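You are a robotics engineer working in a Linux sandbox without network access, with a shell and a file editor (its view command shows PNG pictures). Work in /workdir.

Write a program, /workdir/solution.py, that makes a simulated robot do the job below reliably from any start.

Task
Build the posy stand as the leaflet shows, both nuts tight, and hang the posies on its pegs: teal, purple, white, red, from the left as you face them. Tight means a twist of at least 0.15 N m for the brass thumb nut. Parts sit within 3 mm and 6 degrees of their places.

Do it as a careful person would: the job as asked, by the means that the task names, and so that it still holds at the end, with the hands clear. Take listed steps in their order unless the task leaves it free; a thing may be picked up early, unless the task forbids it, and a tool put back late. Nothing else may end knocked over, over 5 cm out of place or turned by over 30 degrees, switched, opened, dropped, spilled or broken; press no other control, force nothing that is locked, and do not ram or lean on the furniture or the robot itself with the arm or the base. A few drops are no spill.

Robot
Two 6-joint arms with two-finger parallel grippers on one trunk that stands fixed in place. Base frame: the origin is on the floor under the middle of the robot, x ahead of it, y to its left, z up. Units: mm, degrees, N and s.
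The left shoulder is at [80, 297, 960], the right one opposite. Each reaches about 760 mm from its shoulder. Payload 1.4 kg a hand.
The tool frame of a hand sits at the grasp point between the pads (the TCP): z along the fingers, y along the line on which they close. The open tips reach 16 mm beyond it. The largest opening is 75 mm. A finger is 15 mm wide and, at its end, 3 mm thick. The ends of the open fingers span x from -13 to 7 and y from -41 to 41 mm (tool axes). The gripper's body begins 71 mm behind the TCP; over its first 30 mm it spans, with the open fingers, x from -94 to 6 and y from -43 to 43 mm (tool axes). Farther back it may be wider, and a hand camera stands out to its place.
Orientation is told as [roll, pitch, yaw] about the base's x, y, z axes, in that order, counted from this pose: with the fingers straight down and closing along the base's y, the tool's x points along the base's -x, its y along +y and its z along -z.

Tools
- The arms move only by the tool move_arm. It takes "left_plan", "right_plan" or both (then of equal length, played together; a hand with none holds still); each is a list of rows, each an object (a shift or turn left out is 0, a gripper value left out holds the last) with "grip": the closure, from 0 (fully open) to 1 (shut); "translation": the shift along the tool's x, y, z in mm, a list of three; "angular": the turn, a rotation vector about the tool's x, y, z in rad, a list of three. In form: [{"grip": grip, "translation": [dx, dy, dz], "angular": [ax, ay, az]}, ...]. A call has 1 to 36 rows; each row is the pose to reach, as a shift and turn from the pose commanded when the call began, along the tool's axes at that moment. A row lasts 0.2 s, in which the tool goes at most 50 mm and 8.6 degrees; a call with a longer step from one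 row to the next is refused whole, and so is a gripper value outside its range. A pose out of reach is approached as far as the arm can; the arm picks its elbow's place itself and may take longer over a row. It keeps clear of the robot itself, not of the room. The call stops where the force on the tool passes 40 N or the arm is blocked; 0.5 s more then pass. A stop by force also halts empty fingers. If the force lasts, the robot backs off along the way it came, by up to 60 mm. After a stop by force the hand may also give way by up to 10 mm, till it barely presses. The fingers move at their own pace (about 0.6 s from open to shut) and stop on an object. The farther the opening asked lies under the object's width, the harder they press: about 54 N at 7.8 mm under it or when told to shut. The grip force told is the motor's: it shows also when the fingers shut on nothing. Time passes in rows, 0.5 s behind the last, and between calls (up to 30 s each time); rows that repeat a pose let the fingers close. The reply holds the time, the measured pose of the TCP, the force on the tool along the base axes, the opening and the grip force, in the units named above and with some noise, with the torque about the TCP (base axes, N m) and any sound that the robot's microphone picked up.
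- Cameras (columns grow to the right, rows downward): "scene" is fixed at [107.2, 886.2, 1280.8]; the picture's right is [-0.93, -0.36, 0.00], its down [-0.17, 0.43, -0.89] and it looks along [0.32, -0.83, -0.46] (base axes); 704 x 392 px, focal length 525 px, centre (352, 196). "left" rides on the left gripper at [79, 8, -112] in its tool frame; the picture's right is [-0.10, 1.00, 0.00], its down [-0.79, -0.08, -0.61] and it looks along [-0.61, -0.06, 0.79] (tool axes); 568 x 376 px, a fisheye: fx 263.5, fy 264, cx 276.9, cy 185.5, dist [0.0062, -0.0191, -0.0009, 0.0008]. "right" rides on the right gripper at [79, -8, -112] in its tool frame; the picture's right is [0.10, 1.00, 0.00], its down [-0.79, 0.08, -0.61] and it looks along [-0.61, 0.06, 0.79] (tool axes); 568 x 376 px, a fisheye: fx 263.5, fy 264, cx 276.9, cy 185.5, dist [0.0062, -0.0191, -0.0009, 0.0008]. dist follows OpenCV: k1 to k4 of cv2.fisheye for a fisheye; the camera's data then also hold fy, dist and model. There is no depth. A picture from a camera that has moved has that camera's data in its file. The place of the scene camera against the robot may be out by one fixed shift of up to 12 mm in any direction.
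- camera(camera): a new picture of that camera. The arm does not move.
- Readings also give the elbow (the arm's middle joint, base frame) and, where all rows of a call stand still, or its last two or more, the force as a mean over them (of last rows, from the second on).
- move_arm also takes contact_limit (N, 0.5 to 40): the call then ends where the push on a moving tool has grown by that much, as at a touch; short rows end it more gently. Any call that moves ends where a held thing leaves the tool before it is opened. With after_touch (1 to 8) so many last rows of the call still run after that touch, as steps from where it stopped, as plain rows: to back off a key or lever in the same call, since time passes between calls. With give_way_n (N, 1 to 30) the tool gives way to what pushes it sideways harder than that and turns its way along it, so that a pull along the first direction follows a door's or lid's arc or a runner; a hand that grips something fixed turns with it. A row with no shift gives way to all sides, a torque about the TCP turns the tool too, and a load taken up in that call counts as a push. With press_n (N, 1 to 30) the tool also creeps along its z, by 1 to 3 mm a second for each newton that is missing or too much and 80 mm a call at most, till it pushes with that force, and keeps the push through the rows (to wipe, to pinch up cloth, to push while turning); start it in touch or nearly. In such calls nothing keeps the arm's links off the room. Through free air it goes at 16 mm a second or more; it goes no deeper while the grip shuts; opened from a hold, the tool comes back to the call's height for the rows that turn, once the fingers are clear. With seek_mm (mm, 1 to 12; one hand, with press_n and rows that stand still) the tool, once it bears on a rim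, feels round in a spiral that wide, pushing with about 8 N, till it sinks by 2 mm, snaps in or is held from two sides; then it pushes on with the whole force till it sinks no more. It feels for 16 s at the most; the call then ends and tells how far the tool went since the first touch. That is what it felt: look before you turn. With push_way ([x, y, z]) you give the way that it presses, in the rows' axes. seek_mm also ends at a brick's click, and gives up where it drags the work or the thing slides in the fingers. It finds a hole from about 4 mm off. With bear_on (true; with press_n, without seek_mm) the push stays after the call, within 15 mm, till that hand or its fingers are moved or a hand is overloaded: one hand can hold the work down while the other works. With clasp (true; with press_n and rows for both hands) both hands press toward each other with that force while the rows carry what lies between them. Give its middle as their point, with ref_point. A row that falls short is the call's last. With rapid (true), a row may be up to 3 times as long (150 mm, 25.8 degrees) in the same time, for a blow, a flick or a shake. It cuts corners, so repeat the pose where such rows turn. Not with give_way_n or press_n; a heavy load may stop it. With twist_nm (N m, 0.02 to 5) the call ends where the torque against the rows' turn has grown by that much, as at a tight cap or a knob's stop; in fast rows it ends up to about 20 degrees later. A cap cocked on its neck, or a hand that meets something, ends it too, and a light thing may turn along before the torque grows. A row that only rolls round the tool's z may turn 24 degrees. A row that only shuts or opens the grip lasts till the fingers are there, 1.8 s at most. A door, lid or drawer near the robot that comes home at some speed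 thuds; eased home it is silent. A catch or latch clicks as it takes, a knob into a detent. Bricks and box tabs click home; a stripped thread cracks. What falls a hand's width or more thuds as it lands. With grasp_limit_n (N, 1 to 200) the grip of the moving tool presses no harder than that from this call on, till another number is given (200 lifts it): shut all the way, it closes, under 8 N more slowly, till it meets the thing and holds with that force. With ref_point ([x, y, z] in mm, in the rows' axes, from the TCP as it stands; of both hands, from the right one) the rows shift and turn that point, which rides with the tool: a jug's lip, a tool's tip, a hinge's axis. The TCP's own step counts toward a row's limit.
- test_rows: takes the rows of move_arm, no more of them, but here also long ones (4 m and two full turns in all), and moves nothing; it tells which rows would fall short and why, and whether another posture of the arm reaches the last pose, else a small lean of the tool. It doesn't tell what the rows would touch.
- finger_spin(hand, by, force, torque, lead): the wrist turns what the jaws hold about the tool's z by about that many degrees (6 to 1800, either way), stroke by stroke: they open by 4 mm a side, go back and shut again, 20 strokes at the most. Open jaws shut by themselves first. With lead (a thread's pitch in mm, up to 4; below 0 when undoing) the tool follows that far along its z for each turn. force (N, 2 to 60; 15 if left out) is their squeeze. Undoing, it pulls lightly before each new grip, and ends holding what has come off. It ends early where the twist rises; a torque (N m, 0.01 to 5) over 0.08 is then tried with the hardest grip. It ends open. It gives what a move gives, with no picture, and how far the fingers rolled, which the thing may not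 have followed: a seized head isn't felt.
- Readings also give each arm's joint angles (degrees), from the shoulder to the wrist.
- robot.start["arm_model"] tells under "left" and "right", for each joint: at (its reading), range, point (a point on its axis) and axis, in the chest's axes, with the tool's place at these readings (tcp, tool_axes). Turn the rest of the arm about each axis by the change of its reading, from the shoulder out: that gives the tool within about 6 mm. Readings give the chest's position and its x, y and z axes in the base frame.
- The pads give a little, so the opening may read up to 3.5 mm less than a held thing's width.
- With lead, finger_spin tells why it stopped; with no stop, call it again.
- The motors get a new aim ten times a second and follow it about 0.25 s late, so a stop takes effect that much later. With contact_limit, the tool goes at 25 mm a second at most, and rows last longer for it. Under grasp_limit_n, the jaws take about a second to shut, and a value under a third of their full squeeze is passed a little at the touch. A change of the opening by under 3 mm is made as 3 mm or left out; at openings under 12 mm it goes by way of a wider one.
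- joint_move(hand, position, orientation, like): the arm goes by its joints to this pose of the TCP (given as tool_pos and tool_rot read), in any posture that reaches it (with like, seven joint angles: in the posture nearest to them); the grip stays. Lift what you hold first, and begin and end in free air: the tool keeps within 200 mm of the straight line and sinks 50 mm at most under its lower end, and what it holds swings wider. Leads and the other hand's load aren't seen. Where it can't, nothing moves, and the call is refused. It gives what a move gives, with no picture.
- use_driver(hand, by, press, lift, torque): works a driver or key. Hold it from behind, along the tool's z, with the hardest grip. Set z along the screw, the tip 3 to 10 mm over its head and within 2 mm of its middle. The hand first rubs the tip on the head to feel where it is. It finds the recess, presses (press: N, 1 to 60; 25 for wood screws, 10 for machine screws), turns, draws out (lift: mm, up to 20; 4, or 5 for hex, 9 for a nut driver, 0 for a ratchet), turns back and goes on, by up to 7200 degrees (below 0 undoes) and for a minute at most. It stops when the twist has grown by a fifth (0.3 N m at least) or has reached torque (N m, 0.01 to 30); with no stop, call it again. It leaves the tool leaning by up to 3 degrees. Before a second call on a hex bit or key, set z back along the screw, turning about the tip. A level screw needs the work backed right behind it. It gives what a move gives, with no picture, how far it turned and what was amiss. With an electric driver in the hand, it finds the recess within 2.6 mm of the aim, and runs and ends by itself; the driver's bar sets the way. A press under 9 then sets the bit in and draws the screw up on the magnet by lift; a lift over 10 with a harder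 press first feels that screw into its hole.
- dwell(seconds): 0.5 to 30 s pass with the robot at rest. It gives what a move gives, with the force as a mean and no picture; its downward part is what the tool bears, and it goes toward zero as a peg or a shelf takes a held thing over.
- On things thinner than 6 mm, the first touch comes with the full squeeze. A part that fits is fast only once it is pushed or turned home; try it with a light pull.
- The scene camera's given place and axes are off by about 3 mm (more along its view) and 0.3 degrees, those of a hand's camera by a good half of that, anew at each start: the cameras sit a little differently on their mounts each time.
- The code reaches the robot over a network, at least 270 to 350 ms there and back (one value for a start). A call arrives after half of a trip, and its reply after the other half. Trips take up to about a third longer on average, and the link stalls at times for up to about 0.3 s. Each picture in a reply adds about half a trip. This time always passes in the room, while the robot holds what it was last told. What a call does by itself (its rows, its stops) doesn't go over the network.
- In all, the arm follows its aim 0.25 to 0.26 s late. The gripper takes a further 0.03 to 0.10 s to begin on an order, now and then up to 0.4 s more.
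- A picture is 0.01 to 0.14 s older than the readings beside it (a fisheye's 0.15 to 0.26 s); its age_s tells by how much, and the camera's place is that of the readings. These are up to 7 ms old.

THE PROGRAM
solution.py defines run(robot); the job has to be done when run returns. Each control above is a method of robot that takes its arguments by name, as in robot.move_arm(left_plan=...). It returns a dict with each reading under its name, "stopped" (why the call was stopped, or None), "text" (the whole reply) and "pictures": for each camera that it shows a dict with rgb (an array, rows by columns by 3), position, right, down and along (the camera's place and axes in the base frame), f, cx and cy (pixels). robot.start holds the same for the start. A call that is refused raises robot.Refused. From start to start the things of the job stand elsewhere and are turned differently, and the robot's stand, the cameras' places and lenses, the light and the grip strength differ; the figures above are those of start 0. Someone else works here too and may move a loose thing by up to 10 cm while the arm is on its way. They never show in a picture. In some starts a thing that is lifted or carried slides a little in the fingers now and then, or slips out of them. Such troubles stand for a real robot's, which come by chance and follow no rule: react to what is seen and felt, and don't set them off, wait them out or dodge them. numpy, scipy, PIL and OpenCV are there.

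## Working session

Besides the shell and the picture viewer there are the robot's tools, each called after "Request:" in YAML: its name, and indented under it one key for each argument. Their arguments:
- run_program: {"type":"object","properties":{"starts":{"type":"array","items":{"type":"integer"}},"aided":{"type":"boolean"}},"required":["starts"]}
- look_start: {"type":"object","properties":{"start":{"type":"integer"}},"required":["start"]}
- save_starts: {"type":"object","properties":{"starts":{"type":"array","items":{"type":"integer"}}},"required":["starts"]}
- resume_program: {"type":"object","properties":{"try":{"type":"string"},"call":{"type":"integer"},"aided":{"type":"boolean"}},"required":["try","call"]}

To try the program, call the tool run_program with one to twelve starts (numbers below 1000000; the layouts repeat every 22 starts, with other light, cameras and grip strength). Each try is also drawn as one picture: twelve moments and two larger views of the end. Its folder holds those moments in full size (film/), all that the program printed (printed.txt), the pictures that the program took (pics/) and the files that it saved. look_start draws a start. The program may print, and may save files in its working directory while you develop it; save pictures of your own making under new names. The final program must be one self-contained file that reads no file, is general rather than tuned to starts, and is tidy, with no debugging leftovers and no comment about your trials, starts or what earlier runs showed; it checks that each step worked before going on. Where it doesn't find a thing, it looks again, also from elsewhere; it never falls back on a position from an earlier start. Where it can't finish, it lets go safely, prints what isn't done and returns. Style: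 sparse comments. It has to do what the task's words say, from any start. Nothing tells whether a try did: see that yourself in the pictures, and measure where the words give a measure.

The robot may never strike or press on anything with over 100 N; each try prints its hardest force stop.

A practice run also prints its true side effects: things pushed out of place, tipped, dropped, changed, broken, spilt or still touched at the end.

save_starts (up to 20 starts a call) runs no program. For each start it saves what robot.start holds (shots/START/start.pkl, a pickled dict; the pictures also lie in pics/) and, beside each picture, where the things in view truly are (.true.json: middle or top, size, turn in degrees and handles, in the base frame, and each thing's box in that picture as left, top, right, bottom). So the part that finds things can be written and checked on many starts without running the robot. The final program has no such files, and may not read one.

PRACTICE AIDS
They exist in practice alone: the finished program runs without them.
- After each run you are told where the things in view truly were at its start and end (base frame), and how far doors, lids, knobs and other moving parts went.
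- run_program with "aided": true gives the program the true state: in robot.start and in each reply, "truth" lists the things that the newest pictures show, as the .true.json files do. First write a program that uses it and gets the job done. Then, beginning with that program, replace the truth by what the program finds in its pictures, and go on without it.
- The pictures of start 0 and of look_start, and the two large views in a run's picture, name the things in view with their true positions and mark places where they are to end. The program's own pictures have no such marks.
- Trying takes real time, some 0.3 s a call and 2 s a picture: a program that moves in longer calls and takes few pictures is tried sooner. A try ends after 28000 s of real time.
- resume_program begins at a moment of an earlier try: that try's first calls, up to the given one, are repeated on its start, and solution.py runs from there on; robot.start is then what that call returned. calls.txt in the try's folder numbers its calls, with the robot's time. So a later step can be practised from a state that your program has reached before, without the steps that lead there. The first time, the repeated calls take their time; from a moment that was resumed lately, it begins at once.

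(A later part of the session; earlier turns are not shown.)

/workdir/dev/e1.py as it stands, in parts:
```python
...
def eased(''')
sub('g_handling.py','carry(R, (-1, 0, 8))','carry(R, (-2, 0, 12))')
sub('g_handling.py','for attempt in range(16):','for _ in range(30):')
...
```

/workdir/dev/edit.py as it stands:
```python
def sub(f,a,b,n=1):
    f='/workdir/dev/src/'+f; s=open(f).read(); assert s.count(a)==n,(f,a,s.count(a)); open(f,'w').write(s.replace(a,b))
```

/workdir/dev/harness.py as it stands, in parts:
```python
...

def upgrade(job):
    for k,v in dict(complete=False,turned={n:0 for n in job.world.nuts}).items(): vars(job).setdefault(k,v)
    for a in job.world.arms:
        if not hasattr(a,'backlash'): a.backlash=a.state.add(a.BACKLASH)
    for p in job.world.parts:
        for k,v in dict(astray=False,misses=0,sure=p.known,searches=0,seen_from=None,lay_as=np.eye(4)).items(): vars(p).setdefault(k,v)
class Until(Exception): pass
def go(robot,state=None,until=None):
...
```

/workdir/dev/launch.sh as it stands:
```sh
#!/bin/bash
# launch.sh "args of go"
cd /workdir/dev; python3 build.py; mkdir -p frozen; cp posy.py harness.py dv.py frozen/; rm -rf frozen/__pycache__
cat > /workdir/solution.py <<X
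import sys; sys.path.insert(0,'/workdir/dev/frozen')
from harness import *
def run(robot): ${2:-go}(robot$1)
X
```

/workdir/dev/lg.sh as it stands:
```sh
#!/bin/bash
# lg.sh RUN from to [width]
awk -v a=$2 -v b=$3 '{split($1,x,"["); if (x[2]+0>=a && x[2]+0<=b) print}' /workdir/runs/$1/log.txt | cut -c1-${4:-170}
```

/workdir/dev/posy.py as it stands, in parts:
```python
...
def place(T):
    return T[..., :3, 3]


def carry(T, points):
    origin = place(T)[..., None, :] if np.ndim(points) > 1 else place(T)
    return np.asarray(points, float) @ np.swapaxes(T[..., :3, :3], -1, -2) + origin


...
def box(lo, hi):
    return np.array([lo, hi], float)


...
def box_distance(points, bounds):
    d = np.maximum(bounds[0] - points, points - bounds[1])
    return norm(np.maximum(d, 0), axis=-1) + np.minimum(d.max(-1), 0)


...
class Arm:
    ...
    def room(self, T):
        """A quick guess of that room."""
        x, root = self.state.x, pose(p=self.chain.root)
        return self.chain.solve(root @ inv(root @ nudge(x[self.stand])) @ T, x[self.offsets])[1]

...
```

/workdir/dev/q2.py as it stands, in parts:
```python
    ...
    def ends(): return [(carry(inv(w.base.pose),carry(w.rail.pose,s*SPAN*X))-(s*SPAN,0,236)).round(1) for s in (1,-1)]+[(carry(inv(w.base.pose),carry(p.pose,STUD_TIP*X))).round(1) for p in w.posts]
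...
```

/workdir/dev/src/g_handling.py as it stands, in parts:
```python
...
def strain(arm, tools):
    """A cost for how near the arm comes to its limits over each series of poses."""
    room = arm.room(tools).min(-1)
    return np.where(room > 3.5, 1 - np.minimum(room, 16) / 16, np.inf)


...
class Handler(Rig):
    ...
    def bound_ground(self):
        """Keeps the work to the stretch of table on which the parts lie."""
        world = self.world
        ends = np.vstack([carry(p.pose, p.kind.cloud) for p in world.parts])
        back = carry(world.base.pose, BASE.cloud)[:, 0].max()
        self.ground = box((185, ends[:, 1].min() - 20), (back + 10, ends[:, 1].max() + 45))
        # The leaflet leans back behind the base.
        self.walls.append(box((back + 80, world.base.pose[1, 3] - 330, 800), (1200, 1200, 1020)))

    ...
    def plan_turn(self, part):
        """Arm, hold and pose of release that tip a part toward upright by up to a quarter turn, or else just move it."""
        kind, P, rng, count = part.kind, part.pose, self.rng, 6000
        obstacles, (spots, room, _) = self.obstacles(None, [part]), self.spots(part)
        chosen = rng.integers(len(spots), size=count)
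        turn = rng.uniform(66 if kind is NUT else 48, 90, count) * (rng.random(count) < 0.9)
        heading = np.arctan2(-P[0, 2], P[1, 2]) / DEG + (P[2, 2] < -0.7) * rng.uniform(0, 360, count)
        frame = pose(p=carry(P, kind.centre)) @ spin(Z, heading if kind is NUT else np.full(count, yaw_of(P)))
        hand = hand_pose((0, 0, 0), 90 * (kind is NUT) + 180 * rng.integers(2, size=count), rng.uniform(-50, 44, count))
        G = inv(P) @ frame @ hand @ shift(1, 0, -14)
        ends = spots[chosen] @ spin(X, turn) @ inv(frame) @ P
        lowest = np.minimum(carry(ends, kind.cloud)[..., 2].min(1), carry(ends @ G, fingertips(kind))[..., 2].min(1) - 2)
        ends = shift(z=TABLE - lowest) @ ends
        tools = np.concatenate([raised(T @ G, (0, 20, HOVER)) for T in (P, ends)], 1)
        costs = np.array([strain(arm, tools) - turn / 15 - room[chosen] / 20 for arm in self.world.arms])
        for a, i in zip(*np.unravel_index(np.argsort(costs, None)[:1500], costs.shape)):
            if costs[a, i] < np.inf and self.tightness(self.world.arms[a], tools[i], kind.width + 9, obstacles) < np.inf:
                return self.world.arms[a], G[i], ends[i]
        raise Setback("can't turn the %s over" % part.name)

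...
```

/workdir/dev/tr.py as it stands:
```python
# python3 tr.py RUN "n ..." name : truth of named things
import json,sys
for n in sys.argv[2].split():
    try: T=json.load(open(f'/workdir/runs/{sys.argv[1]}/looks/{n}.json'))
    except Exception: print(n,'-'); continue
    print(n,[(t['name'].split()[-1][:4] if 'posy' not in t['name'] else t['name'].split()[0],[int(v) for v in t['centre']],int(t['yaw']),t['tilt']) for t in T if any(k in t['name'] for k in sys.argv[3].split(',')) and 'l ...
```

View /workdir/view/a.png

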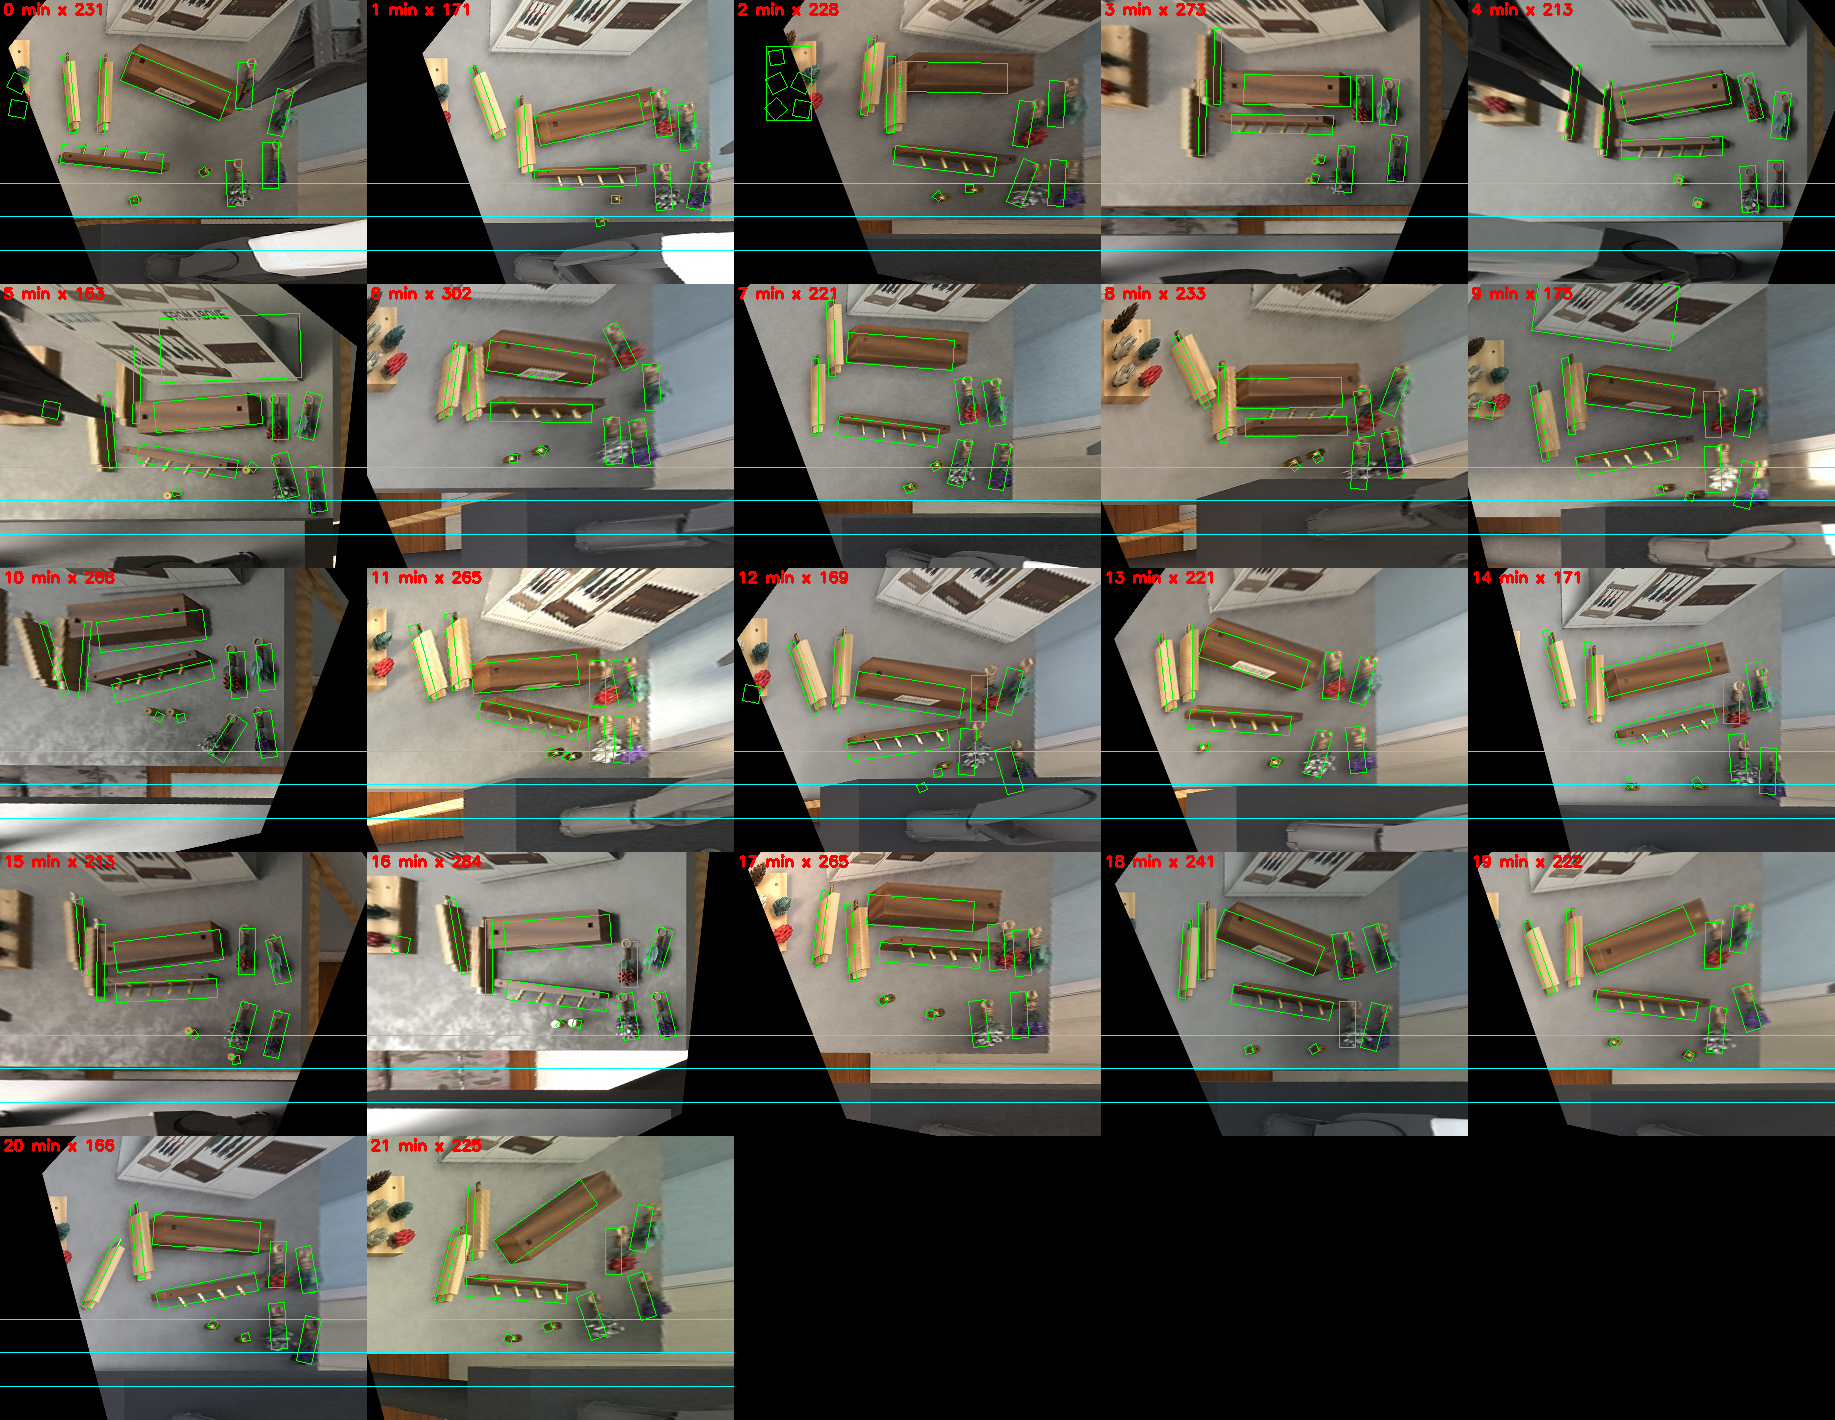

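```bash
cd /workdir/dev; cat fake.py t10.py edit.py; cat src/c_vision.py
```

```text
from top import *
import posy,lay,time,sys
from sheet import sheet
class Fake(Job):
    def __init__(s,k,seed=0,jit=0):
        class R: start=pickle.load(open(f'/workdir/shots/{k}/start.pkl','rb'))
        super().__init__(R); w=s.world; rng=np.random.default_rng(seed); s.rng=np.random.default_rng(seed+1)
        s.t=0; s.events=[]; s.hits=[]; s.pics=[]; s.k=k; s.where=''
        used=[]
        for name,T in truths(lay.layout(k)):
            p=next(p for p in w.parts if p.name==name and p not in used); used.append(p)
            p.lay(shift(*rng.normal(0,jit,2))@T,1,1)
        for a in w.arms:
            if jit: w.state.x[a.offsets]+=rng.normal(0,1.6*DEG,6)
            a.opening=0
        s.bound_ground()
        for a in w.arms: s.park(a)
    def lead(s,arm,q,push=None): return np.zeros(6)
    def play(s,arm,path,grips=None,**o):
        path=np.array(path); s.t+=0.2*len(path)+1
        if len(path)>9 and np.abs(path[-1]-path[-2]).max()>1e-6: path=path[:-8]
        w=s.world
        if not grips and not getattr(s,'quiet',0):
            obs=s.obstacles(arm,[p for p in w.parts if p.known and min(box_distance(carry(inv(p.pose),place(arm.frames(path)[6])),b).min() for b in p.kind.boxes)<12])
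            c=s.clearance(arm,path,None,None,obs)
            if c.min()<0 and s.where!='drag': s.hits.append((s.where,arm.name,round(float(c.min()),1)))
        arm.q=path[-1]; arm.aim=arm.chain.tool(arm.q)
    def follow(s,arm,path,mm,degrees,push=None,shake=0):
        s.t+=1.6*bool(shake); super().follow(arm,path,mm,degrees)
    def grip(s,arm,opening,limit=200):
        s.t+=1.3; arm.opening=opening
        if opening==0:
            for p in s.world.parts:
                if min(box_distance(carry(inv(p.pose),carry(arm.pose,(0,0,8))),b) for b in p.kind.boxes)<4: arm.opening=p.kind.width-0.8
    def look(s,arm): s.t+=0.8; return None,{p:True for p in s.world.parts}
    def pick(s,arm,part,G): s.events.append(arm.name[0].upper()+part.name); s.where='pick '+part.name; super().pick(arm,part,G)
    def drag(s,arm,post,seat,path):
        s.events.append(f'{arm.name[0].upper()}drag{len(path)}'); s.where='drag'; s.pics.append(top(s,s.reserved,f'{s.k} drag')); super().drag(arm,post,seat,path)
    def tighten(s,nut,side):
        _,arm,G=min(s.nut_options(s.stud(side),[0]),key=lambda o:o[0]); s.events.append(f'{arm.name[0].upper()}turn{np.ptp(s.sweep(arm,s.stud(side),G)):.0f}'); s.where='tighten'
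        s.park(s.world.other(arm)); s.travel(arm,shift(z=22)@pose(p=place(nut.pose))@spin(Z,s.sweep(arm,s.stud(side),G)[0])@G); s.tight.add(nut)
    def empty_hands(s):
        s.n=getattr(s,'n',0)+1
        if s.n>4: raise KeyboardInterrupt
        super().empty_hands()
    def watch(s,arm,*a,**k):
        r=super().watch(arm,*a,**k)
        if not r: s.events.append('NOWATCH')
        return r
def play(k,seed=0,jit=0):
    t=time.time(); j=Fake(k,seed,jit); posy.print=lambda *a: j.events.append('<'+str(a[1])+'>'); w=j.world; err=''
    try:
        j.work()
    except (Setback,DeadEnd,KeyboardInterrupt) as e: err='FAIL '+str(e)
    print(k,f'{j.t:.0f}s cpu {time.time()-t:.0f}',' '.join(j.events),err,j.hits,flush=True)
    return (j.pics[:1] or [top(j,j.reserved,f'{k} '+err)])[0]
if __name__=='__main__':
    from multiprocessing import Pool
    ks=eval(sys.argv[1]); seed=int(sys.argv[2]) if len(sys.argv)>2 else 0
    with Pool(2) as P: ims=P.starmap(play,[(k,seed+k,3*bool(seed)) for k in ks],1)
    sheet(ims,4,'/workdir/view/a.png')
from fake import *
import traceback
def dbg(k):
    t0=time.process_time(); seed=int((sys.argv+[0])[2]); j=Fake(k,k+seed,3*bool(seed)); w=j.world; n=0
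    for i in range(40):
        try:
            j.empty_hands(); j.n=0
            step=j.next_step()
            if j.complete: break
            step[0](*step[1:])
        except Setback as e:
            tb=traceback.extract_tb(e.__traceback__); fr=e.__traceback__
            while fr.tb_next: fr=fr.tb_next
            L=fr.tb_frame.f_locals; print(k,e,[f.name for f in tb][1:],j.events[-3:])
            if 'goal' in L:
                arm=L['arm']; o=w.other(arm); b=L['best'].path
                print('  from',short(arm.pose),'to',short(arm.frames(L['goal'])[6]),'other',short(o.pose),'ends',L['ends'],'most',L['best'].lack)
                print('  best',j.clearance(arm,b,None,L['load'])[::4].round(),'alone',j.clearance(arm,b,None,L['load'],None,True)[::4].round())
            else: print('  ',L['part'].name,place(L['part'].pose),'base',short(w.base.pose@spin(Y,180)),[(round(c,1),a.name) for c,a,G in L['options'][::36]])
            cv2.imwrite(f'/workdir/view/f{k}.png',top(j,j.reserved,str(k))); n+=1
            if n>1: break
    print(k,f'{j.t:.0f}s cpu {time.process_time()-t0:.0f}',' '.join(j.events),j.hits,flush=True)
def short(T): return str(np.r_[place(T),Rotation.from_matrix((T@spin(Y,180))[:3,:3]).as_euler('xyz',degrees=True)].round())
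if __name__=='__main__':
    from multiprocessing import Pool
    with Pool(2) as P: P.map(dbg,eval(sys.argv[1]),1)
def sub(f,a,b,n=1):
    f='/workdir/dev/src/'+f; s=open(f).read(); assert s.count(a)==n,(f,a,s.count(a)); open(f,'w').write(s.replace(a,b))


# Pictures

def sample(image, uv):
    flat = uv.reshape(len(uv), -1, 2).astype(np.float32)
    values = cv2.remap(image, flat, None, cv2.INTER_LINEAR, borderMode=cv2.BORDER_REPLICATE)
    return values.reshape(uv.shape[:-1] + image.shape[2:])


def ramp(value, low, high):
    return np.clip((value - low) / (high - low), 0, 1)


def warmth(rgb):
    return (rgb[..., 0] - rgb[..., 2]) / (rgb[..., 0] + rgb[..., 2] + 20)


def yellowness(rgb):
    r, g, b = np.moveaxis(rgb, -1, 0)
    return (g - b - np.maximum(r - g, 3 * (g - r))) / (r + b + 20)


def woodiness(rgb):
    """Sunlight warms the table a little, so bright things must be warmer, or yellower, to count as wood or brass."""
    return np.maximum(ramp(warmth(rgb) - 0.06 * ramp(rgb[..., 0], 90, 170), 0.03, 0.12),
                      ramp(yellowness(rgb), 0.025, 0.065)).astype(np.float32)


def balanced(rgb):
    """Makes the table grey, and gives brass that glares its yellow back."""
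    tones = cv2.blur(rgb, (5, 5))[::4, ::4].reshape(-1, 3)
    tones = tones[(tones.min(1) > 70) & (tones.max(1) < 240)]
    tints, cast = np.log(tones / tones.mean(1, keepdims=True)), np.zeros(3)
    for radius in (0.2, 0.1, 0.05, 0.04):
        near = norm(tints - cast, axis=1) < radius
        if near.sum() > 50:
            cast = np.median(tints[near], 0)
    glare = ramp(rgb[..., :2].min(-1), 235, 252)
    return (rgb / np.exp(cast) * (1 - glare[..., None] * [0, 0, 0.35])).astype(np.float32)


class View:
    """One fisheye picture, with the distance at which the robot itself blocks each pixel."""

    def __init__(self, picture):
        self.focal = np.array([picture["f"], picture["fy"]])
        self.centre, self.dist = np.array([picture["cx"], picture["cy"]]), picture["dist"]
        self.rgb = cv2.GaussianBlur(balanced(picture["rgb"].astype(np.float32)), (0, 0), 0.5)
        self.wood = woodiness(self.rgb)
        self.size = np.array(self.wood.shape[::-1])
        rows, columns = np.indices(self.wood.shape)
        inside = np.hypot(columns - self.centre[0], rows - self.centre[1]) < 1.05 * self.focal[0]
        inside[:4] = inside[-4:] = inside[:, :4] = inside[:, -4:] = False
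        self.free = np.where(inside, 1e4, 0).astype(np.float32)

    def project(self, points):
        r = np.maximum(np.hypot(points[..., 0], points[..., 1]), 1e-9)
        angle = np.arctan2(r, points[..., 2])
        bent = angle * np.polyval(np.r_[self.dist[::-1], 1], np.minimum(angle, 1.5) ** 2)
        return points[..., :2] * (bent / r)[..., None] * self.focal + self.centre

    def cover(self, points, margin):
        ahead, mask = points[points[:, 2] > 0], np.zeros(self.free.shape, np.uint8)
        if len(ahead) > 2:
            hull = cv2.convexHull(np.int32(self.project(ahead).round()))
            cv2.fillConvexPoly(mask, hull, 1)
            cv2.polylines(mask, [hull], True, 1, 2 * margin + 1)
        return mask > 0

    def block(self, points):
        np.minimum(self.free, norm(points, axis=1).min(), out=self.free, where=self.cover(points, 3))

    def without(self, things):
        """A copy in which these things aren't wood any more; on the base, what is paler than it is."""
        view, red = copy(self), self.rgb[..., 0]
        view.wood = self.wood.copy()
        for kind, T in things:
            for mask in (self.cover(carry(T, lattice(b)), 1) for b in kind.boxes):
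                if mask.any():
                    view.wood[mask] = ramp(red[mask] / np.median(red[mask] + 1), 1.25, 1.6) if kind is BASE else 0.3
        return view

    def shows(self, points):
        pixel = np.clip(self.project(points).round().astype(int), 0, self.size - 1)
        return norm(points, axis=-1) < self.free[pixel[..., 1], pixel[..., 0]]

    def edges(self, uv, normal, sort, reach):
        """Offset along each inward normal to the likeliest edge of its sort, and that edge's quality."""
        t, side = np.arange(-reach - 2, reach + 2.01, 0.5), normal[:, None, ::-1] * [-1, 1]
        line = uv[:, None] + t[:, None] * normal[:, None]
        rgb = sum(sample(self.rgb, line + k * side) for k in (-1, 0, 1)) / 3
        light, t = rgb.mean(2), t[4:-4]
        level = light.mean(1, keepdims=True) + 20

        def rise(a, k):
            return a[:, 4 + k:a.shape[1] - 4 + k] - a[:, 4 - k:a.shape[1] - 4 - k]

        tint = rgb[..., 0] - rgb[..., 2]
        step = np.hypot(rise(light, 1), 1.5 * rise(tint, 1)) / level
        warmer = np.maximum(rise(warmth(rgb), 3), 0.5 * rise(tint, 3) / level)
        gate = np.choose(sort[:, None], [0.15 + ramp(warmer, 0, 0.08), 0.6, 0.05 + ramp(-rise(light, 3) / level, 0, 0.15)])
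        peak = np.zeros(step.shape, bool)
        peak[:, 1:-1] = (step[:, 1:-1] >= step[:, :-2]) & (step[:, 1:-1] > step[:, 2:])
        quality = ramp(step, 0, 0.08) * gate * peak
        merit = quality * (0.6 + np.minimum(step, 0.3)) * np.exp(-0.5 * (t / (0.8 * reach)) ** 2)
        row, i = np.arange(len(uv)), np.clip(merit.argmax(1), 1, len(t) - 2)
        a, b, c = step[row, i - 1], step[row, i], step[row, i + 1]
        return t[i] + np.clip(0.25 * (a - c) / np.minimum(a - 2 * b + c, -1e-9), -0.5, 0.5), quality[row, i]


def trace(view, kind, T, others):
    """The visible edge points of a part at the pose T in the camera's frame."""
    outline = Outline(place(inv(T)))
    kind.draw(outline)
    local, steps, inward, sort = outline.result()
    points = carry(T, local)
    seen = view.shows(points)
    for other, U in others:
        back = inv(U)
        start, eye = carry(back, points), place(back)
        for bounds in other.solids:
            seen &= ~crosses(start, eye, bounds, 0.7)
            sort[(sort == RIM) & crosses(start, 5 * start - 4 * eye, bounds, 1.5)] = CREASE
    if seen.sum() < 8:
        return None
    local, points, uv = local[seen], points[seen], view.project(points[seen])
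    slope = np.stack([view.project(points + 0.01 * axis) - uv for axis in T[:3, :3].T], 2) / 0.01
    tangent = np.einsum("nij,nj->ni", slope, steps[seen])
    normal = unit(tangent[:, ::-1] * [1, -1])
    normal *= np.where(np.einsum("ni,nij,nj->n", normal, slope, inward[seen]) < 0, -1, 1)[:, None]
    motion = np.concatenate([slope, np.cross(local[:, None], slope)], 2)
    return SimpleNamespace(pose=T, uv=uv, normal=normal, sort=sort[seen], motion=motion, share=seen.mean(), local=local,
                           across=np.einsum("ni,nij->nj", normal, motion),
                           weight=np.minimum(norm(tangent, axis=1) / 2.5, 1))


def rough_fit(view, edges, roots, rng, count=900):
    """Anneals a swarm drawn from the prior toward the rims of wood and brass. Gives its best member."""
    uv, normal, weight, sort = (np.concatenate([getattr(e, n) for e in edges]) for n in ("uv", "normal", "weight", "sort"))
    motion = np.concatenate([e.motion @ root for e, root in zip(edges, roots)])
    doubt = norm(np.einsum("ni,nij->nj", normal, motion), axis=1)
    chosen = rng.permutation(np.flatnonzero((sort == RIM) & (norm(motion, axis=(1, 2)) > 1.5)))[:260]
    if len(chosen) < 8:
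        return np.zeros(motion.shape[2])
    uv, normal, weight = uv[chosen], normal[chosen], weight[chosen] / weight[chosen].sum()
    modes = np.linalg.svd(motion[chosen].reshape(2 * len(uv), -1), full_matrices=False)[2][:8].T
    motion, size = (motion[chosen] @ modes).reshape(2 * len(uv), -1), modes.shape[1]
    best, spread = np.zeros((1, size)), 1.2 * np.eye(size)
    for width in (10, 7, 5, 3.5, 2.5, 1.7, 1.2, 1):
        if width > 1.2 * np.percentile(doubt[chosen], 90):
            continue
        wood = cv2.GaussianBlur(view.wood, (0, 0), 0.7 * width)
        swarm = best[rng.integers(len(best), size=count)] + rng.standard_normal((count, size)) @ spread.T
        swarm[:len(best)] = best
        at = uv + (swarm @ motion.T).reshape(count, -1, 2)
        merit = (sample(wood, at + width * normal) - sample(wood, at - width * normal)) @ weight
        best = swarm[np.argsort(0.003 * (swarm ** 2).sum(1) - merit)[:25]]
        spread = np.linalg.cholesky(inv(motion.T @ motion / len(uv) / (0.7 * width) ** 2 + 4 * np.eye(size)))
    return modes @ best[0]


def weigh(edge, error, scale):
    """What the edge points tell of a pose, allowing for a common swelling of the rim by blur."""
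    A = np.c_[edge.across, edge.sort == RIM]
    w = edge.weight * edge.quality / (1 + (error / scale) ** 2) ** 2 / 0.5 ** 2
    info, pull = (A.T * w) @ A, (A.T * w) @ edge.offset
    swell = info[:6, 6] / (info[6, 6] + 1 / 0.25 ** 2)
    return info[:6, :6] - np.outer(swell, info[6, :6]), pull[:6] - swell * pull[6]


def judge(edge, error):
    """The share of the edges that match: in all, for the least confirmed motion, and on the weakest stretch."""
    hit = (np.abs(error) < 1.2) * ramp(edge.quality, 0.2, 0.5)
    w = edge.weight * np.where(edge.sort == CREASE, 0.3, 1)
    A = edge.across * scatter(1.5, 1.5)
    every, matched = (A.T * w) @ A + 3 * np.eye(6), (A.T * w * hit) @ A + 3 * np.eye(6)
    stretch = np.int32(edge.local[:, 0] / 30 + 6.5)
    return (hit @ w / w.sum(), np.linalg.eigvals(inv(every) @ matched).real.min(),
            np.min((np.bincount(stretch, w * hit) + 1) / (np.bincount(stretch, w) + 1)))


def fit(view, items, prior, others, rng):
    """Fits the edges of several parts together, each a kind and a pose, under their joint prior."""
    def traces(d):
        posed = [(kind, T @ nudge(step)) for (kind, T), step in zip(items, d)]
        return [trace(view, *item, others + posed[:i] + posed[i + 1:]) for i, item in enumerate(posed)]

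    count, root, firmness = len(items), np.linalg.cholesky(prior), inv(prior)
    d, reaches = np.zeros((count, 6)), (3, 2.5, 2, 2)
    edges, roots = traces(d), root.reshape(count, 6, -1)
    doubt = max([np.percentile(norm(e.across @ r, axis=1), 90) for e, r in zip(edges, roots) if e], default=0)
    if doubt > 1.5:
        d = roots @ rough_fit(view, [e for e in edges if e], [r for e, r in zip(edges, roots) if e], rng)
    for reach in (6, 4) * int(doubt > 3) + reaches:
        edges, step = traces(d), np.zeros((count, 6))
        for e in filter(None, edges):
            e.offset, e.quality = view.edges(e.uv, e.normal, e.sort, reach)
        for scale in (0.6 * reach, 0.45 * reach, 0.35 * reach):
            info, pull = firmness.copy(), -firmness @ d.ravel()
            for i, e in enumerate(edges):
                if e:
                    e.info, e.pull = weigh(e, e.offset - e.across @ step[i], scale)
                    info[6 * i:6 * i + 6, 6 * i:6 * i + 6] += e.info
                    pull[6 * i:6 * i + 6] += e.pull
            step = np.linalg.solve(info, pull).reshape(count, 6)
        d = d + step
    for e, last in zip(edges, step):
        if e:
            e.match, e.firm, e.weakest = judge(e, e.offset - e.across @ last)
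            e.good = e.match > (0.6 if e.firm > 0.3 else 0.72)
    return edges
```

```bash
cd /workdir/dev; export OMP_NUM_THREADS=1 OPENBLAS_NUM_THREADS=1; python3 - <<'E'
from edit import sub
sub('g_handling.py',"""        self.ground = box((185, ends[:, 1].min() - 20), (back + 10, ends[:, 1].max() + 45))""",
"""        self.ground = box((max(185, ends[:, 0].min()), ends[:, 1].min() - 5), (back + 10, ends[:, 1].max() + 45))""")
sub('g_handling.py',"""        costs = np.array([strain(arm, tools) - turn / 15 - room[chosen] / 20 for arm in self.world.arms])""",
"""        safety = room[chosen] + np.minimum(-box_distance(place(ends)[:, :2], self.ground), 60)
        costs = np.array([strain(arm, tools) - turn / 15 - safety / 20 for arm in self.world.arms])""")
E
sed -i 's/p.lay(shift(\*rng.normal(0,jit,2))@T,1,1)/p.lay(shift(*rng.normal(0,jit,2))@T,1,1); p.sure=True/' fake.py
python3 build.py x; time python3 t10.py "range(22)" 2>&1 | cut -c1-260
```

```text
Still running in the background as job /tmp/bash_jobs.1000/cf049912c6f0 (pid 8386).
```

```bash
cat /tmp/bash_jobs.1000/cf049912c6f0/stdout /tmp/bash_jobs.1000/cf049912c6f0/stderr
```

```text
1 890s cpu 78 Lpost Lpost Lpost Rdrag31 Lrail Rnut Rturn136 Rnut Lnut Lturn152 Rteal Rteal Rpurple Rwhite Rred Lred []
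0 1018s cpu 82 Lpost Lpost Lpost Lpost Lrail Ldrag31 Lrail Rnut Rturn124 Lnut Lturn152 Rteal Lteal Rpurple Lwhite Lwhite Rred Lred []
3 983s cpu 86 Lpost Lpost Lpost Lrail Rwhite Ldrag31 Lrail Rnut Rturn128 Lnut Lturn152 Rteal Lteal Rpurple Rwhite Rred Rred []
2 1097s cpu 112 Lpost Rpost Lpost Lpost Lrail Rdrag20 Ldrag9 Rdrag4 Lrail Rnut Rturn136 Lnut Lturn160 Rteal Rteal Rpurple Rwhite Rred Lred [('pick teal', 'right', -0.9)]
5 778s cpu 48 Lpost Lpost Lpost Lrail Rnut Rturn136 Lnut Lturn144 Rteal Rteal Rpurple Rwhite Rred Rred []
4 964s cpu 85 Lpost Lpost Lpost Lpost Lrail Rdrag31 Lrail Rnut Rturn136 Lnut Lturn152 Rteal Rteal Rpurple Rwhite Rred Lred []
7 1006s cpu 65 Lpost Lpost Lpost Lpost Lrail Rred Ldrag16 Rdrag16 Lrail Rnut Rturn112 Lnut Lturn152 Rteal Rteal Rpurple Rwhite Lred []
6 1031s cpu 92 Lpost Lpost Lpost Lpost Lrail Ldrag31 Lrail Rnut Rturn136 Lnut Lturn152 Rteal Rteal Rpurple Lwhite Rwhite Rred Lred []
9 788s cpu 46 Lpost Lpost Ldrag31 Lrail Rnut Rturn136 Lnut Lturn152 Rteal Rteal Rpurple Rwhite Rwhite Rred Rred []
8 1035s cpu 67 Lpost Lpost Lpost Lrail Rdrag14 Rdrag9 Ldrag8 Ldrag3 Lrail Rnut Rturn124 Lnut Lturn148 Rteal Rteal Rpurple Rwhite Rred Rred []
11 976s cpu 75 Lpost Lpost Lpost Lpost Lrail Ldrag31 Lrail Rnut Rturn120 Lnut Lturn152 Rteal Rteal Rpurple Lwhite Rwhite Rred Rred []
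10 1083s cpu 106 Lpost Lpost Lpost Lpost Lrail Lnut Lnut Ldrag18 Rdrag8 Rdrag7 Lrail Rnut Rturn136 Lnut Lturn160 Rteal Lteal Rpurple Rwhite Rred Rred [('pick teal', 'left', -0.9)]
13 913s cpu 62 Lpost Lpost Lpost Lpost Lrail Ldrag31 Lrail Lnut Lturn112 Lnut Lturn152 Rteal Rteal Rpurple Lwhite Rred Rred []
12 1005s cpu 96 Lpost Lpost Lpost Lpost Ldrag31 Lrail Rnut Rturn136 Rnut Lnut Lturn160 Rteal Lteal Rpurple Lwhite Lwhite Rred Rred []
14 1032s cpu 74 Lpost Lpost Lpost Lpost Lrail Rdrag18 Ldrag11 Ldrag4 Lrail Rnut Rturn128 Lnut Lnut Lturn152 Rteal Rteal Rpurple Rwhite Rred Rred []
15 1118s cpu 94 Lpost Lpost Lpost Lpost Lrail Ldrag16 Rdrag12 Ldrag5 Lrail Rnut Rturn136 Lnut Lturn152 Rteal Lteal Rpurple Rwhite Rred Lred [('pick teal', 'left', -0.9)]
16 951s cpu 63 Lpost Lpost Lpost Lpost Lrail Rdrag31 Lrail Rnut Rturn136 Lnut Lturn152 Rteal Lteal Rpurple Rwhite Rred Rred []
17 1091s cpu 81 Lpost Lpost Lpost Lpost Lrail Lnut Ldrag17 Rdrag15 Lrail Rnut Rturn136 Lnut Lturn152 Rteal Lteal Rpurple Rwhite Rwhite Rred Rred []
18 951s cpu 75 Lpost Lpost Lpost Lpost Lrail Ldrag31 Lrail Rnut Rturn128 Lnut Lturn152 Rteal Lteal Rpurple Rwhite Rred Rred []
19 963s cpu 61 Lpost Lpost Lpost Lpost Lrail Rdrag31 Lrail Rnut Rturn136 Lnut Lturn152 Rteal Lteal Rpurple Rwhite Rred Lred []
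20 891s cpu 65 Lpost Lpost Lpost Lrail Ldrag31 Lrail Rnut Rturn136 Lnut Lturn152 Rteal Rteal Rpurple Rwhite Rred Lred []
21 940s cpu 50 Lpost Lpost Lpost Lrail Rdrag31 Lrail Rnut Rturn136 Lnut Lturn152 Rteal Rteal Rpurple Lwhite Lwhite Rred Rred []

real	14m56.249s
user	27m25.846s
sys	0m18.287s
```

```bash
cd /workdir/dev; python3 - <<'E'
s=open('harness.py').read()
s=s.replace("def upgrade(job):\n","def upgrade(job):\n    if job.ground is not None and job.ground[0,0]==185 and not getattr(job,'fresh',0): job.ground[0,0]=max(185,min(t[1][0] for t in NEAR(job)))\n")
s=s.replace("class Until(","def NEAR(job):\n    return [(p.name,carry(p.pose,p.kind.cloud).min(0)) for p in job.world.parts if p.sure and not p.astray]\nclass Until(")
open('harness.py','w').write(s)
E
./launch.sh ",'038_start226/state_314','tighten'"; cat ../runs/038_start226/printed.txt | cut -c1-200
```

```text
[253 723] STEP start_nut nut 1
[253 723] SETBACK in plan_turn : can't turn the nut over
[264 765]    nut known [379.  24. 751.] yaw -167 tilt 92 | true ([375.0, 18.0, 751.0], -167.0, 90)
[267 773]    nut sure [379.  24. 751.] yaw -167 tilt 92 | true ([375.0, 18.0, 751.0], -167.0, 90)
[267 773] SETBACK in plan_turn : can't turn the nut over
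[280 831]    nut known [373.  46. 730.] yaw -4 tilt 4 | true ([366.0, 34.0, 747.0], -114.0, 180)
[290 874]    nut sure [370.  40. 747.] yaw -4 tilt 179 | true ([366.0, 34.0, 747.0], -114.0, 180)
[299 907] INJECT nut at [354.  40. 816.]
[300 908] SETBACK in put_down : the nut slipped out
Setback: the nut slipped out
[311 943]    nut known [362.  39. 741.] yaw 0 tilt 173 | true ([357.0, 35.0, 747.0], -111.0, 180)
[314 952]    nut sure [361.  41. 747.] yaw 5 tilt 174 | true ([357.0, 35.0, 747.0], -111.0, 180)
[314 952] STEP start_nut nut 1
[417 1325]    nut known [ 427. -283.  763.] yaw 3 tilt 95 | true ([327.0, 181.0, 747.0], 91.0, 0)
[420 1333]    nut DROPPED [ 426. -276.  747.] yaw 3 tilt 0 | true ([327.0, 181.0, 747.0], 91.0, 0)
[477 1536] FAILED can't find the nut ["the teal isn't on the stand", "the purple isn't on the stand", "the white isn't on the stand", "the red isn't on the stand", "the nut isn't on the stand", "the n
[478 1545] END cpu 215
```

Request:
resume_program:
  try: "038_start226"
  call: 314
  aided: true

```text
start 226: the program ran to its end; ended at 1316 s after 130 calls; force stops 0; side effects: none; picture: runs/041_start226/film.png
truly, at the start (base frame, mm): stand base middle [614.0, 98.0, 753.0], turned -98.0 degrees; square post middle [558.0, 304.0, 751.0], turned -87.0 degrees; square post middle [560.0, 367.0, 751.0], turned -98.0 degrees; peg rail middle [464.0, 97.0, 751.0], turned -91.0 degrees; teal posy middle [540.0, -235.0, 751.0], turned -87.0 degrees; purple posy middle [374.0, -197.0, 751.0], turned -82.0 degrees; white posy middle [380.0, -117.0, 751.0], turned -86.0 degrees; red posy middle [663.0, -139.0, 751.0], turned -63.0 degrees; brass thumb nut middle [350.0, 94.0, 747.0], turned 57.0 degrees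; brass thumb nut middle [327.0, 181.0, 747.0], turned 91.0 degrees
truly, at the end (base frame, mm): stand base middle [443.0, 91.0, 753.0], turned -87.0 degrees; square post middle [449.0, -44.0, 860.0], turned -88.0 degrees; square post middle [436.0, 226.0, 860.0], turned -88.0 degrees; peg rail middle [425.0, 91.0, 952.0], turned -87.0 degrees; teal posy middle [540.0, -235.0, 751.0], turned -87.0 degrees; purple posy middle [374.0, -197.0, 751.0], turned -82.0 degrees; white posy middle [380.0, -117.0, 751.0], turned -86.0 degrees; red posy middle [663.0, -139.0, 751.0], turned -63.0 degrees; brass thumb nut middle [449.0, -44.0, 976.0], turned 39.0 degrees; brass thumb nut middle [327.0, 181.0, 747.0], turned 91.0 degrees
[320 965] STEP start_nut nut 1
[341 1028]    nut known [547. 175. 746.] yaw -0 tilt 89 | true ([545.0, 167.0, 751.0], -1.0, 90)
[345 1048]    nut sure [546. 176. 751.] yaw -0 tilt 90 | true ([545.0, 167.0, 751.0], -1.0, 90)
[366 1117]    nut known [539. 318. 744.] yaw 79 tilt 89 | true ([538.0, 307.0, 751.0], 78.0, 90)
[369 1123]    nut sure [538. 317. 750.] yaw 79 tilt 89 | true ([538.0, 307.0, 751.0], 78.0, 90)
[388 1172]    nut known [378. 380. 747.] yaw 93 tilt 89 | true ([379.0, 372.0, 751.0], 92.0, 90)
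[397 1194]    nut sure [378. 379. 750.] yaw 93 tilt 88 | true ([379.0, 372.0, 751.0], 92.0, 90)
[415 1239]    nut known [585. 311. 743.] yaw 3 tilt 4 | true ([583.0, 304.0, 747.0], 68.0, 0)
[419 1254]    nut sure [583. 313. 746.] yaw 2 tilt 3 | true ([583.0, 304.0, 747.0], 68.0, 0)
[444 1315] STEP tighten nut 1
[444 1315] END cpu 34
```

```bash
cd /workdir/dev; ./lg.sh 041_start226 345 400 150 | grep -v "look\|tightness" | head -70; python3 tr.py 041_start226 "$(ls ../runs/041_start226/looks | grep json | sed 's/.json//' | sort -n | awk '$1>345&&$1<416' | tr '\n' ' ')" nut
```

```text
[345 1048]    nut sure [546. 176. 751.] yaw -0 tilt 90 | true ([545.0, 167.0, 751.0], -1.0, 90)
[345 1048] > plan_turn nut
[345 1048] > pick left nut
[346 1052]   play left 2 [546.9 211.7 780.5  -6.9 -22.7  26.6] lag [-0.02 -0.4   0.22  0.03 -0.12 -0.04] F [4.0, -1.4, -1.3] T 0.01 w 44.5
[348 1071]   play left 64 [546.2 185.1 803.7  -0.2 -37.8 -90.2] lag [-0.06 -0.04  0.1  -0.02 -0.34 -0.12] F [-0.7, 0.1, 0.8] T -0.02 w 44.5
[348 1071] > confirm left nut
[350 1074]   play left 2 [546.6 186.2 804.   -0.1 -37.7 -90.3] lag [-0.05 -0.04  0.1  -0.02 -0.34 -0.1 ] F [-0.3, 0.8, 0.0] T -0.01 w 44.5
[351 1078]   play left 19 [547.6 183.2 787.1  -9.5 -37.8 -85.8] lag [ 0.04  0.14 -0.01 -0.01 -0.29 -0.1 ] F [0.8, 0.8, 0.0] T -0.01 w 44.5
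[352 1081]   play left 10 [546.5 183.6 784.4 -10.  -37.9 -85.5] lag [ 0.02 -0.25 -0.1   0.02 -0.11 -0.18] F [0.1, 0.5, -0.2] T -0.02 w 44.5
[353 1084]   play left 13 [549.3 183.4 762.   -9.1 -38.1 -86.1] lag [-0.03  0.05  0.14 -0.01 -0.01 -0.25] F [-1.6, 0.4, 0.6] T 0.02 w 44.5
[354 1087]   play left 10 [548.5 182.4 760.4  -9.3 -38.2 -85.8] lag [ 0.07  0.11 -0.36  0.54  0.08  0.07] F [2.3, -0.2, -0.1] T 0.03 w 44.5
[355 1089]   play left 2 [548.8 183.2 762.1  -9.3 -37.9 -85.8] lag [ 0.07  0.01  0.3  -0.17 -0.21 -0.04] F [0.1, -0.4, -0.3] T 0.01 w 21.3
[356 1092]   play left 10 [546.7 183.5 802.4 -10.3 -37.7 -85.2] lag [ 0.02 -0.59 -0.18  0.16 -0.17 -0.02] F [-0.1, 0.3, -1.0] T -0.05 w 21.3
[356 1092] > put_down left
[357 1098]   play left 29 [532.8 315.  803.   -0.2 -37.3 -14. ] lag [ 0.16 -0.58  0.01 -0.19 -0.01 -0.27] F [1.7, -1.5, 0.0] T -0.05 w 21.3
[357 1098] > check_hold left
[359 1101]   play left 6 [531.3 317.2 772.   -1.1 -32.4 -10.3] lag [-0.1   0.26 -0.38 -0.1   0.07 -0.14] F [0.1, 1.5, 0.8] T -0.02 w 21.3
[360 1103]   play left 6 [532.9 316.7 763.   -1.  -32.6 -10.4] lag [-0.05  0.24 -0.13 -0.11  0.12 -0.15] F [0.1, -0.5, 0.1] T 0.02 w 21.3
[361 1105]   play left 2 [533.4 316.7 763.2  -1.  -32.6 -10.4] lag [-0.05  0.19  0.03 -0.22  0.12 -0.15] F [-0.6, -0.5, 0.7] T -0.03 w 31.9
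[362 1108]   play left 10 [519.8 318.6 781.5  -1.1 -32.4 -10.3] lag [ 0.2  -0.31 -0.17  0.56 -0.19  0.15] F [0.7, 0.3, -0.6] T 0.01 w 31.9
[363 1110]   play left 7 [517.8 318.1 822.3  -1.1 -31.9 -10.3] lag [ 0.13 -0.3  -0.42  0.46 -0.16 -0.03] F [-0.8, -1.1, 0.1] T 0.01 w 31.9
[363 1110] > inspect
[364 1111]   play left 2 [517.9 318.1 822.4  -1.1 -31.9 -10.3] lag [ 0.13 -0.31 -0.38  0.43 -0.16 -0.03] F [0.6, 1.0, -1.0] T 0.02 w 0.0
[365 1117]   play left 25 [576.9 349.  887.  -32.    6.1  67.2] lag [ 0.22  0.27 -0.12  0.18 -0.32 -0.44] F [-1.5, 0.4, 0.5] T 0.03 w 0.0
[366 1117]    nut known [539. 318. 744.] yaw 79 tilt 89 | true ([538.0, 307.0, 751.0], 78.0, 90)
[366 1117] > inspect
[367 1120]   play left 2 [577.  349.1 887.1 -32.    6.1  67.2] lag [ 0.21  0.24 -0.05  0.13 -0.32 -0.44] F [-1.5, -0.3, -0.1] T 0.0 w 0.0
[368 1123]   play left 10 [614.3 255.6 794.4 -18.7 -12.4  53.2] lag [-0.07  0.74 -0.85  0.4  -0.05  0.28] F [-1.8, 0.3, 0.5] T -0.03 w 0.0
[369 1123]    nut sure [538. 317. 750.] yaw 79 tilt 89 | true ([538.0, 307.0, 751.0], 78.0, 90)
[369 1123] > plan_turn nut
[369 1123] > pick left nut
[370 1127]   play left 2 [615.3 255.4 794.1 -18.5 -12.6  52.9] lag [ 0.07  0.43 -0.23  0.09 -0.33  0.03] F [-0.5, 0.9, 0.2] T -0.01 w 45.2
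[371 1134]   play left 30 [528.8 319.1 804.5   0.3 -48.2 -11.2] lag [ 0.06  0.17  0.15 -0.22 -0.15 -0.24] F [-0.5, 0.4, 0.1] T -0.01 w 45.2
[371 1134] > confirm left nut
[373 1136]   play left 2 [529.2 320.3 804.6   0.3 -48.1 -11.1] lag [ 0.06  0.17  0.15 -0.22 -0.15 -0.24] F [0.8, -0.3, 1.5] T 0.01 w 45.2
[374 1139]   play left 12 [530.5 317.1 785.2   0.9 -48.1 -11. ] lag [ 0.02 -0.11 -0.08  0.21 -0.14 -0.01] F [-1.3, 0.1, 0.1] T 0.02 w 45.2
[375 1143]   play left 14 [530.3 316.  758.2   0.6 -48.1 -11.1] lag [ 0.03  0.03 -0.05 -0.06  0.25 -0.09] F [0.8, -0.3, -0.9] T -0.01 w 45.2
[376 1146]   play left 10 [530.3 317.7 757.4   0.9 -48.  -11. ] lag [-0.06 -0.09 -0.01 -0.12  0.04 -0.12] F [-0.2, 0.6, 0.4] T -0.02 w 45.2
[377 1147]   play left 2 [530.6 317.4 757.5   0.9 -47.9 -11.1] lag [ 0.03 -0.09  0.15 -0.37 -0.06 -0.14] F [-0.1, 0.2, -0.6] T -0.02 w 21.3
[378 1150]   play left 9 [529.  318.  798.5   0.6 -47.2 -10.7] lag [-0.09 -0.61  0.02 -0.52 -0.01 -0.03] F [-2.2, -0.2, -0.8] T 0.03 w 21.3
[378 1150] > put_down left
[379 1153]   play left 14 [376.  376.2 802.    0.  -47.5   1.9] lag [ 0.2  -0.25  0.05 -0.54 -0.16 -0.11] F [0.6, -0.6, -1.5] T 0.02 w 21.3
[379 1153] > check_hold left
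[381 1156]   play left 7 [374.3 377.3 769.6   2.9 -39.    1.1] lag [-0.03  0.16 -0.27  0.05  0.12 -0.1 ] F [-0.5, -0.2, 0.7] T -0.02 w 21.3
[382 1158]   play left 6 [374.5 377.4 759.8   2.9 -38.8   1.1] lag [-0.07  0.24 -0.03 -0.45  0.17 -0.21] F [-0.4, -0.4, 0.1] T 0.0 w 21.3
[383 1160]   play left 2 [375.5 377.7 760.2   3.  -39.2   1. ] lag [-0.02  0.17 -0.16  0.17  0.09 -0.14] F [0.0, 0.2, 0.1] T -0.01 w 32.3
[384 1163]   play left 10 [360.6 375.5 778.9   3.  -39.1   1.2] lag [ 0.29 -0.31  0.08  0.23 -0.27  0.28] F [0.2, -0.8, -0.8] T 0.0 w 32.3
[385 1166]   play left 10 [359.4 375.4 821.8   3.1 -38.8   1.2] lag [ 0.05 -0.32 -0.29  0.35 -0.06 -0.17] F [-0.1, 0.2, -0.6] T -0.01 w 32.3
[385 1166] > inspect
[386 1167]   play left 2 [360.3 375.7 823.    3.  -38.7   1.2] lag [-0.02 -0.3   0.17 -0.25  0.07 -0.23] F [-0.7, 0.1, -0.2] T 0.0 w 0.0
[387 1172]   play left 18 [440.6 317.6 857.6 -10.6   0.4  46.1] lag [-0.02  0.01  0.11 -0.14 -0.33 -0.25] F [-1.9, -0.1, -0.5] T 0.0 w 0.0
[388 1172]    nut known [378. 380. 747.] yaw 93 tilt 89 | true ([379.0, 372.0, 751.0], 92.0, 90)
[388 1172] > inspect
[389 1174]   play left 2 [439.3 319.1 857.5 -10.7   0.3  46. ] lag [ 0.01  0.08  0.01 -0.03 -0.39 -0.23] F [-1.7, -0.4, 0.8] T 0.02 w 0.0
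[390 1179]   play left 21 [348.5 304.2 809.7 -15.1 -23.7 -17. ] lag [ 0.11 -0.55  0.31 -0.22 -0.25  0.15] F [1.3, -0.3, -0.9] T 0.02 w 0.0
[391 1179] > inspect
[392 1181]   play left 2 [347.5 304.  809.7 -15.2 -23.6 -16.9] lag [ 0.11 -0.51  0.25 -0.16 -0.28  0.26] F [0.2, 1.2, 0.0] T 0.03 w 0.0
[393 1186]   play left 16 [366.9 339.8 801.9  31.8 -20.4 -55.3] lag [-0.29 -0.34  0.38 -0.51  0.44  0.28] F [1.5, 0.6, -0.7] T -0.03 w 0.0
[394 1186] > inspect
[395 1188]   play left 2 [366.6 341.  802.1  31.7 -20.4 -55.1] lag [-0.29 -0.34  0.38 -0.51  0.44  0.28] F [0.8, 0.7, -1.0] T 0.05 w 0.0
[396 1194]   play left 23 [368.  412.8 823.8 -13.3 -25.4  24.8] lag [ 0.18  0.12 -0.16  0.17 -0.1  -0.13] F [-1.7, -0.7, 0.1] T 0.02 w 0.0
[397 1194]    nut sure [378. 379. 750.] yaw 93 tilt 88 | true ([379.0, 372.0, 751.0], 92.0, 90)
[397 1194] > plan_turn nut
[397 1194] > pick left nut
[398 1197]   play left 2 [367.5 412.4 823.9 -13.3 -25.3  24.7] lag [ 0.27  0.13 -0.14  0.19 -0.18  0.05] F [-0.3, 1.0, 0.2] T 0.03 w 44.8
[399 1202]   play left 19 [385.5 379.5 809.5   0.1  21.    3.5] lag [-0.1   0.06  0.24 -0.21  0.08  0.01] F [-1.7, 0.7, 0.8] T 0.04 w 44.8
[399 1202] > confirm left nut
349 [('nut', [545, 167, 751], -1, 90), ('nut', [327, 181, 747], 91, 0)]
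358 [('nut', [539, 303, 792], 75, 91), ('nut', [327, 181, 747], 91, 0)]
366 [('nut', [538, 307, 751], 78, 90), ('nut', [327, 181, 747], 91, 0)]
369 [('nut', [538, 307, 751], 78, 90), ('nut', [327, 181, 747], 91, 0)]
372 [('nut', [538, 307, 751], 78, 90), ('nut', [327, 181, 747], 91, 0)]
380 [('nut', [384, 368, 795], 90, 91), ('nut', [327, 181, 747], 91, 0)]
388 [('nut', [379, 372, 751], 92, 90), ('nut', [327, 181, 747], 91, 0)]
391 [('nut', [379, 372, 751], 92, 90), ('nut', [327, 181, 747], 91, 0)]
394 [('nut', [379, 372, 751], 92, 90), ('nut', [327, 181, 747], 91, 0)]
397 [('nut', [379, 372, 751], 92, 90), ('nut', [327, 181, 747], 91, 0)]
400 [('nut', [379, 372, 751], 92, 90), ('nut', [327, 181, 747], 91, 0)]
407 [('nut', [583, 306, 790], 67, 17), ('nut', [327, 181, 747], 91, 0)]
415 [('nut', [583, 304, 747], 68, 0), ('nut', [327, 181, 747], 91, 0)]
```

```bash
cd /workdir/dev; python3 - <<'E'
s=open('harness.py').read()
import re
s=re.sub(r"    if job.ground is not None and job.ground\[0,0\]==185.*\n","",s)
open('harness.py','w').write(s)
E
./launch.sh
```

```text
(no output)
```

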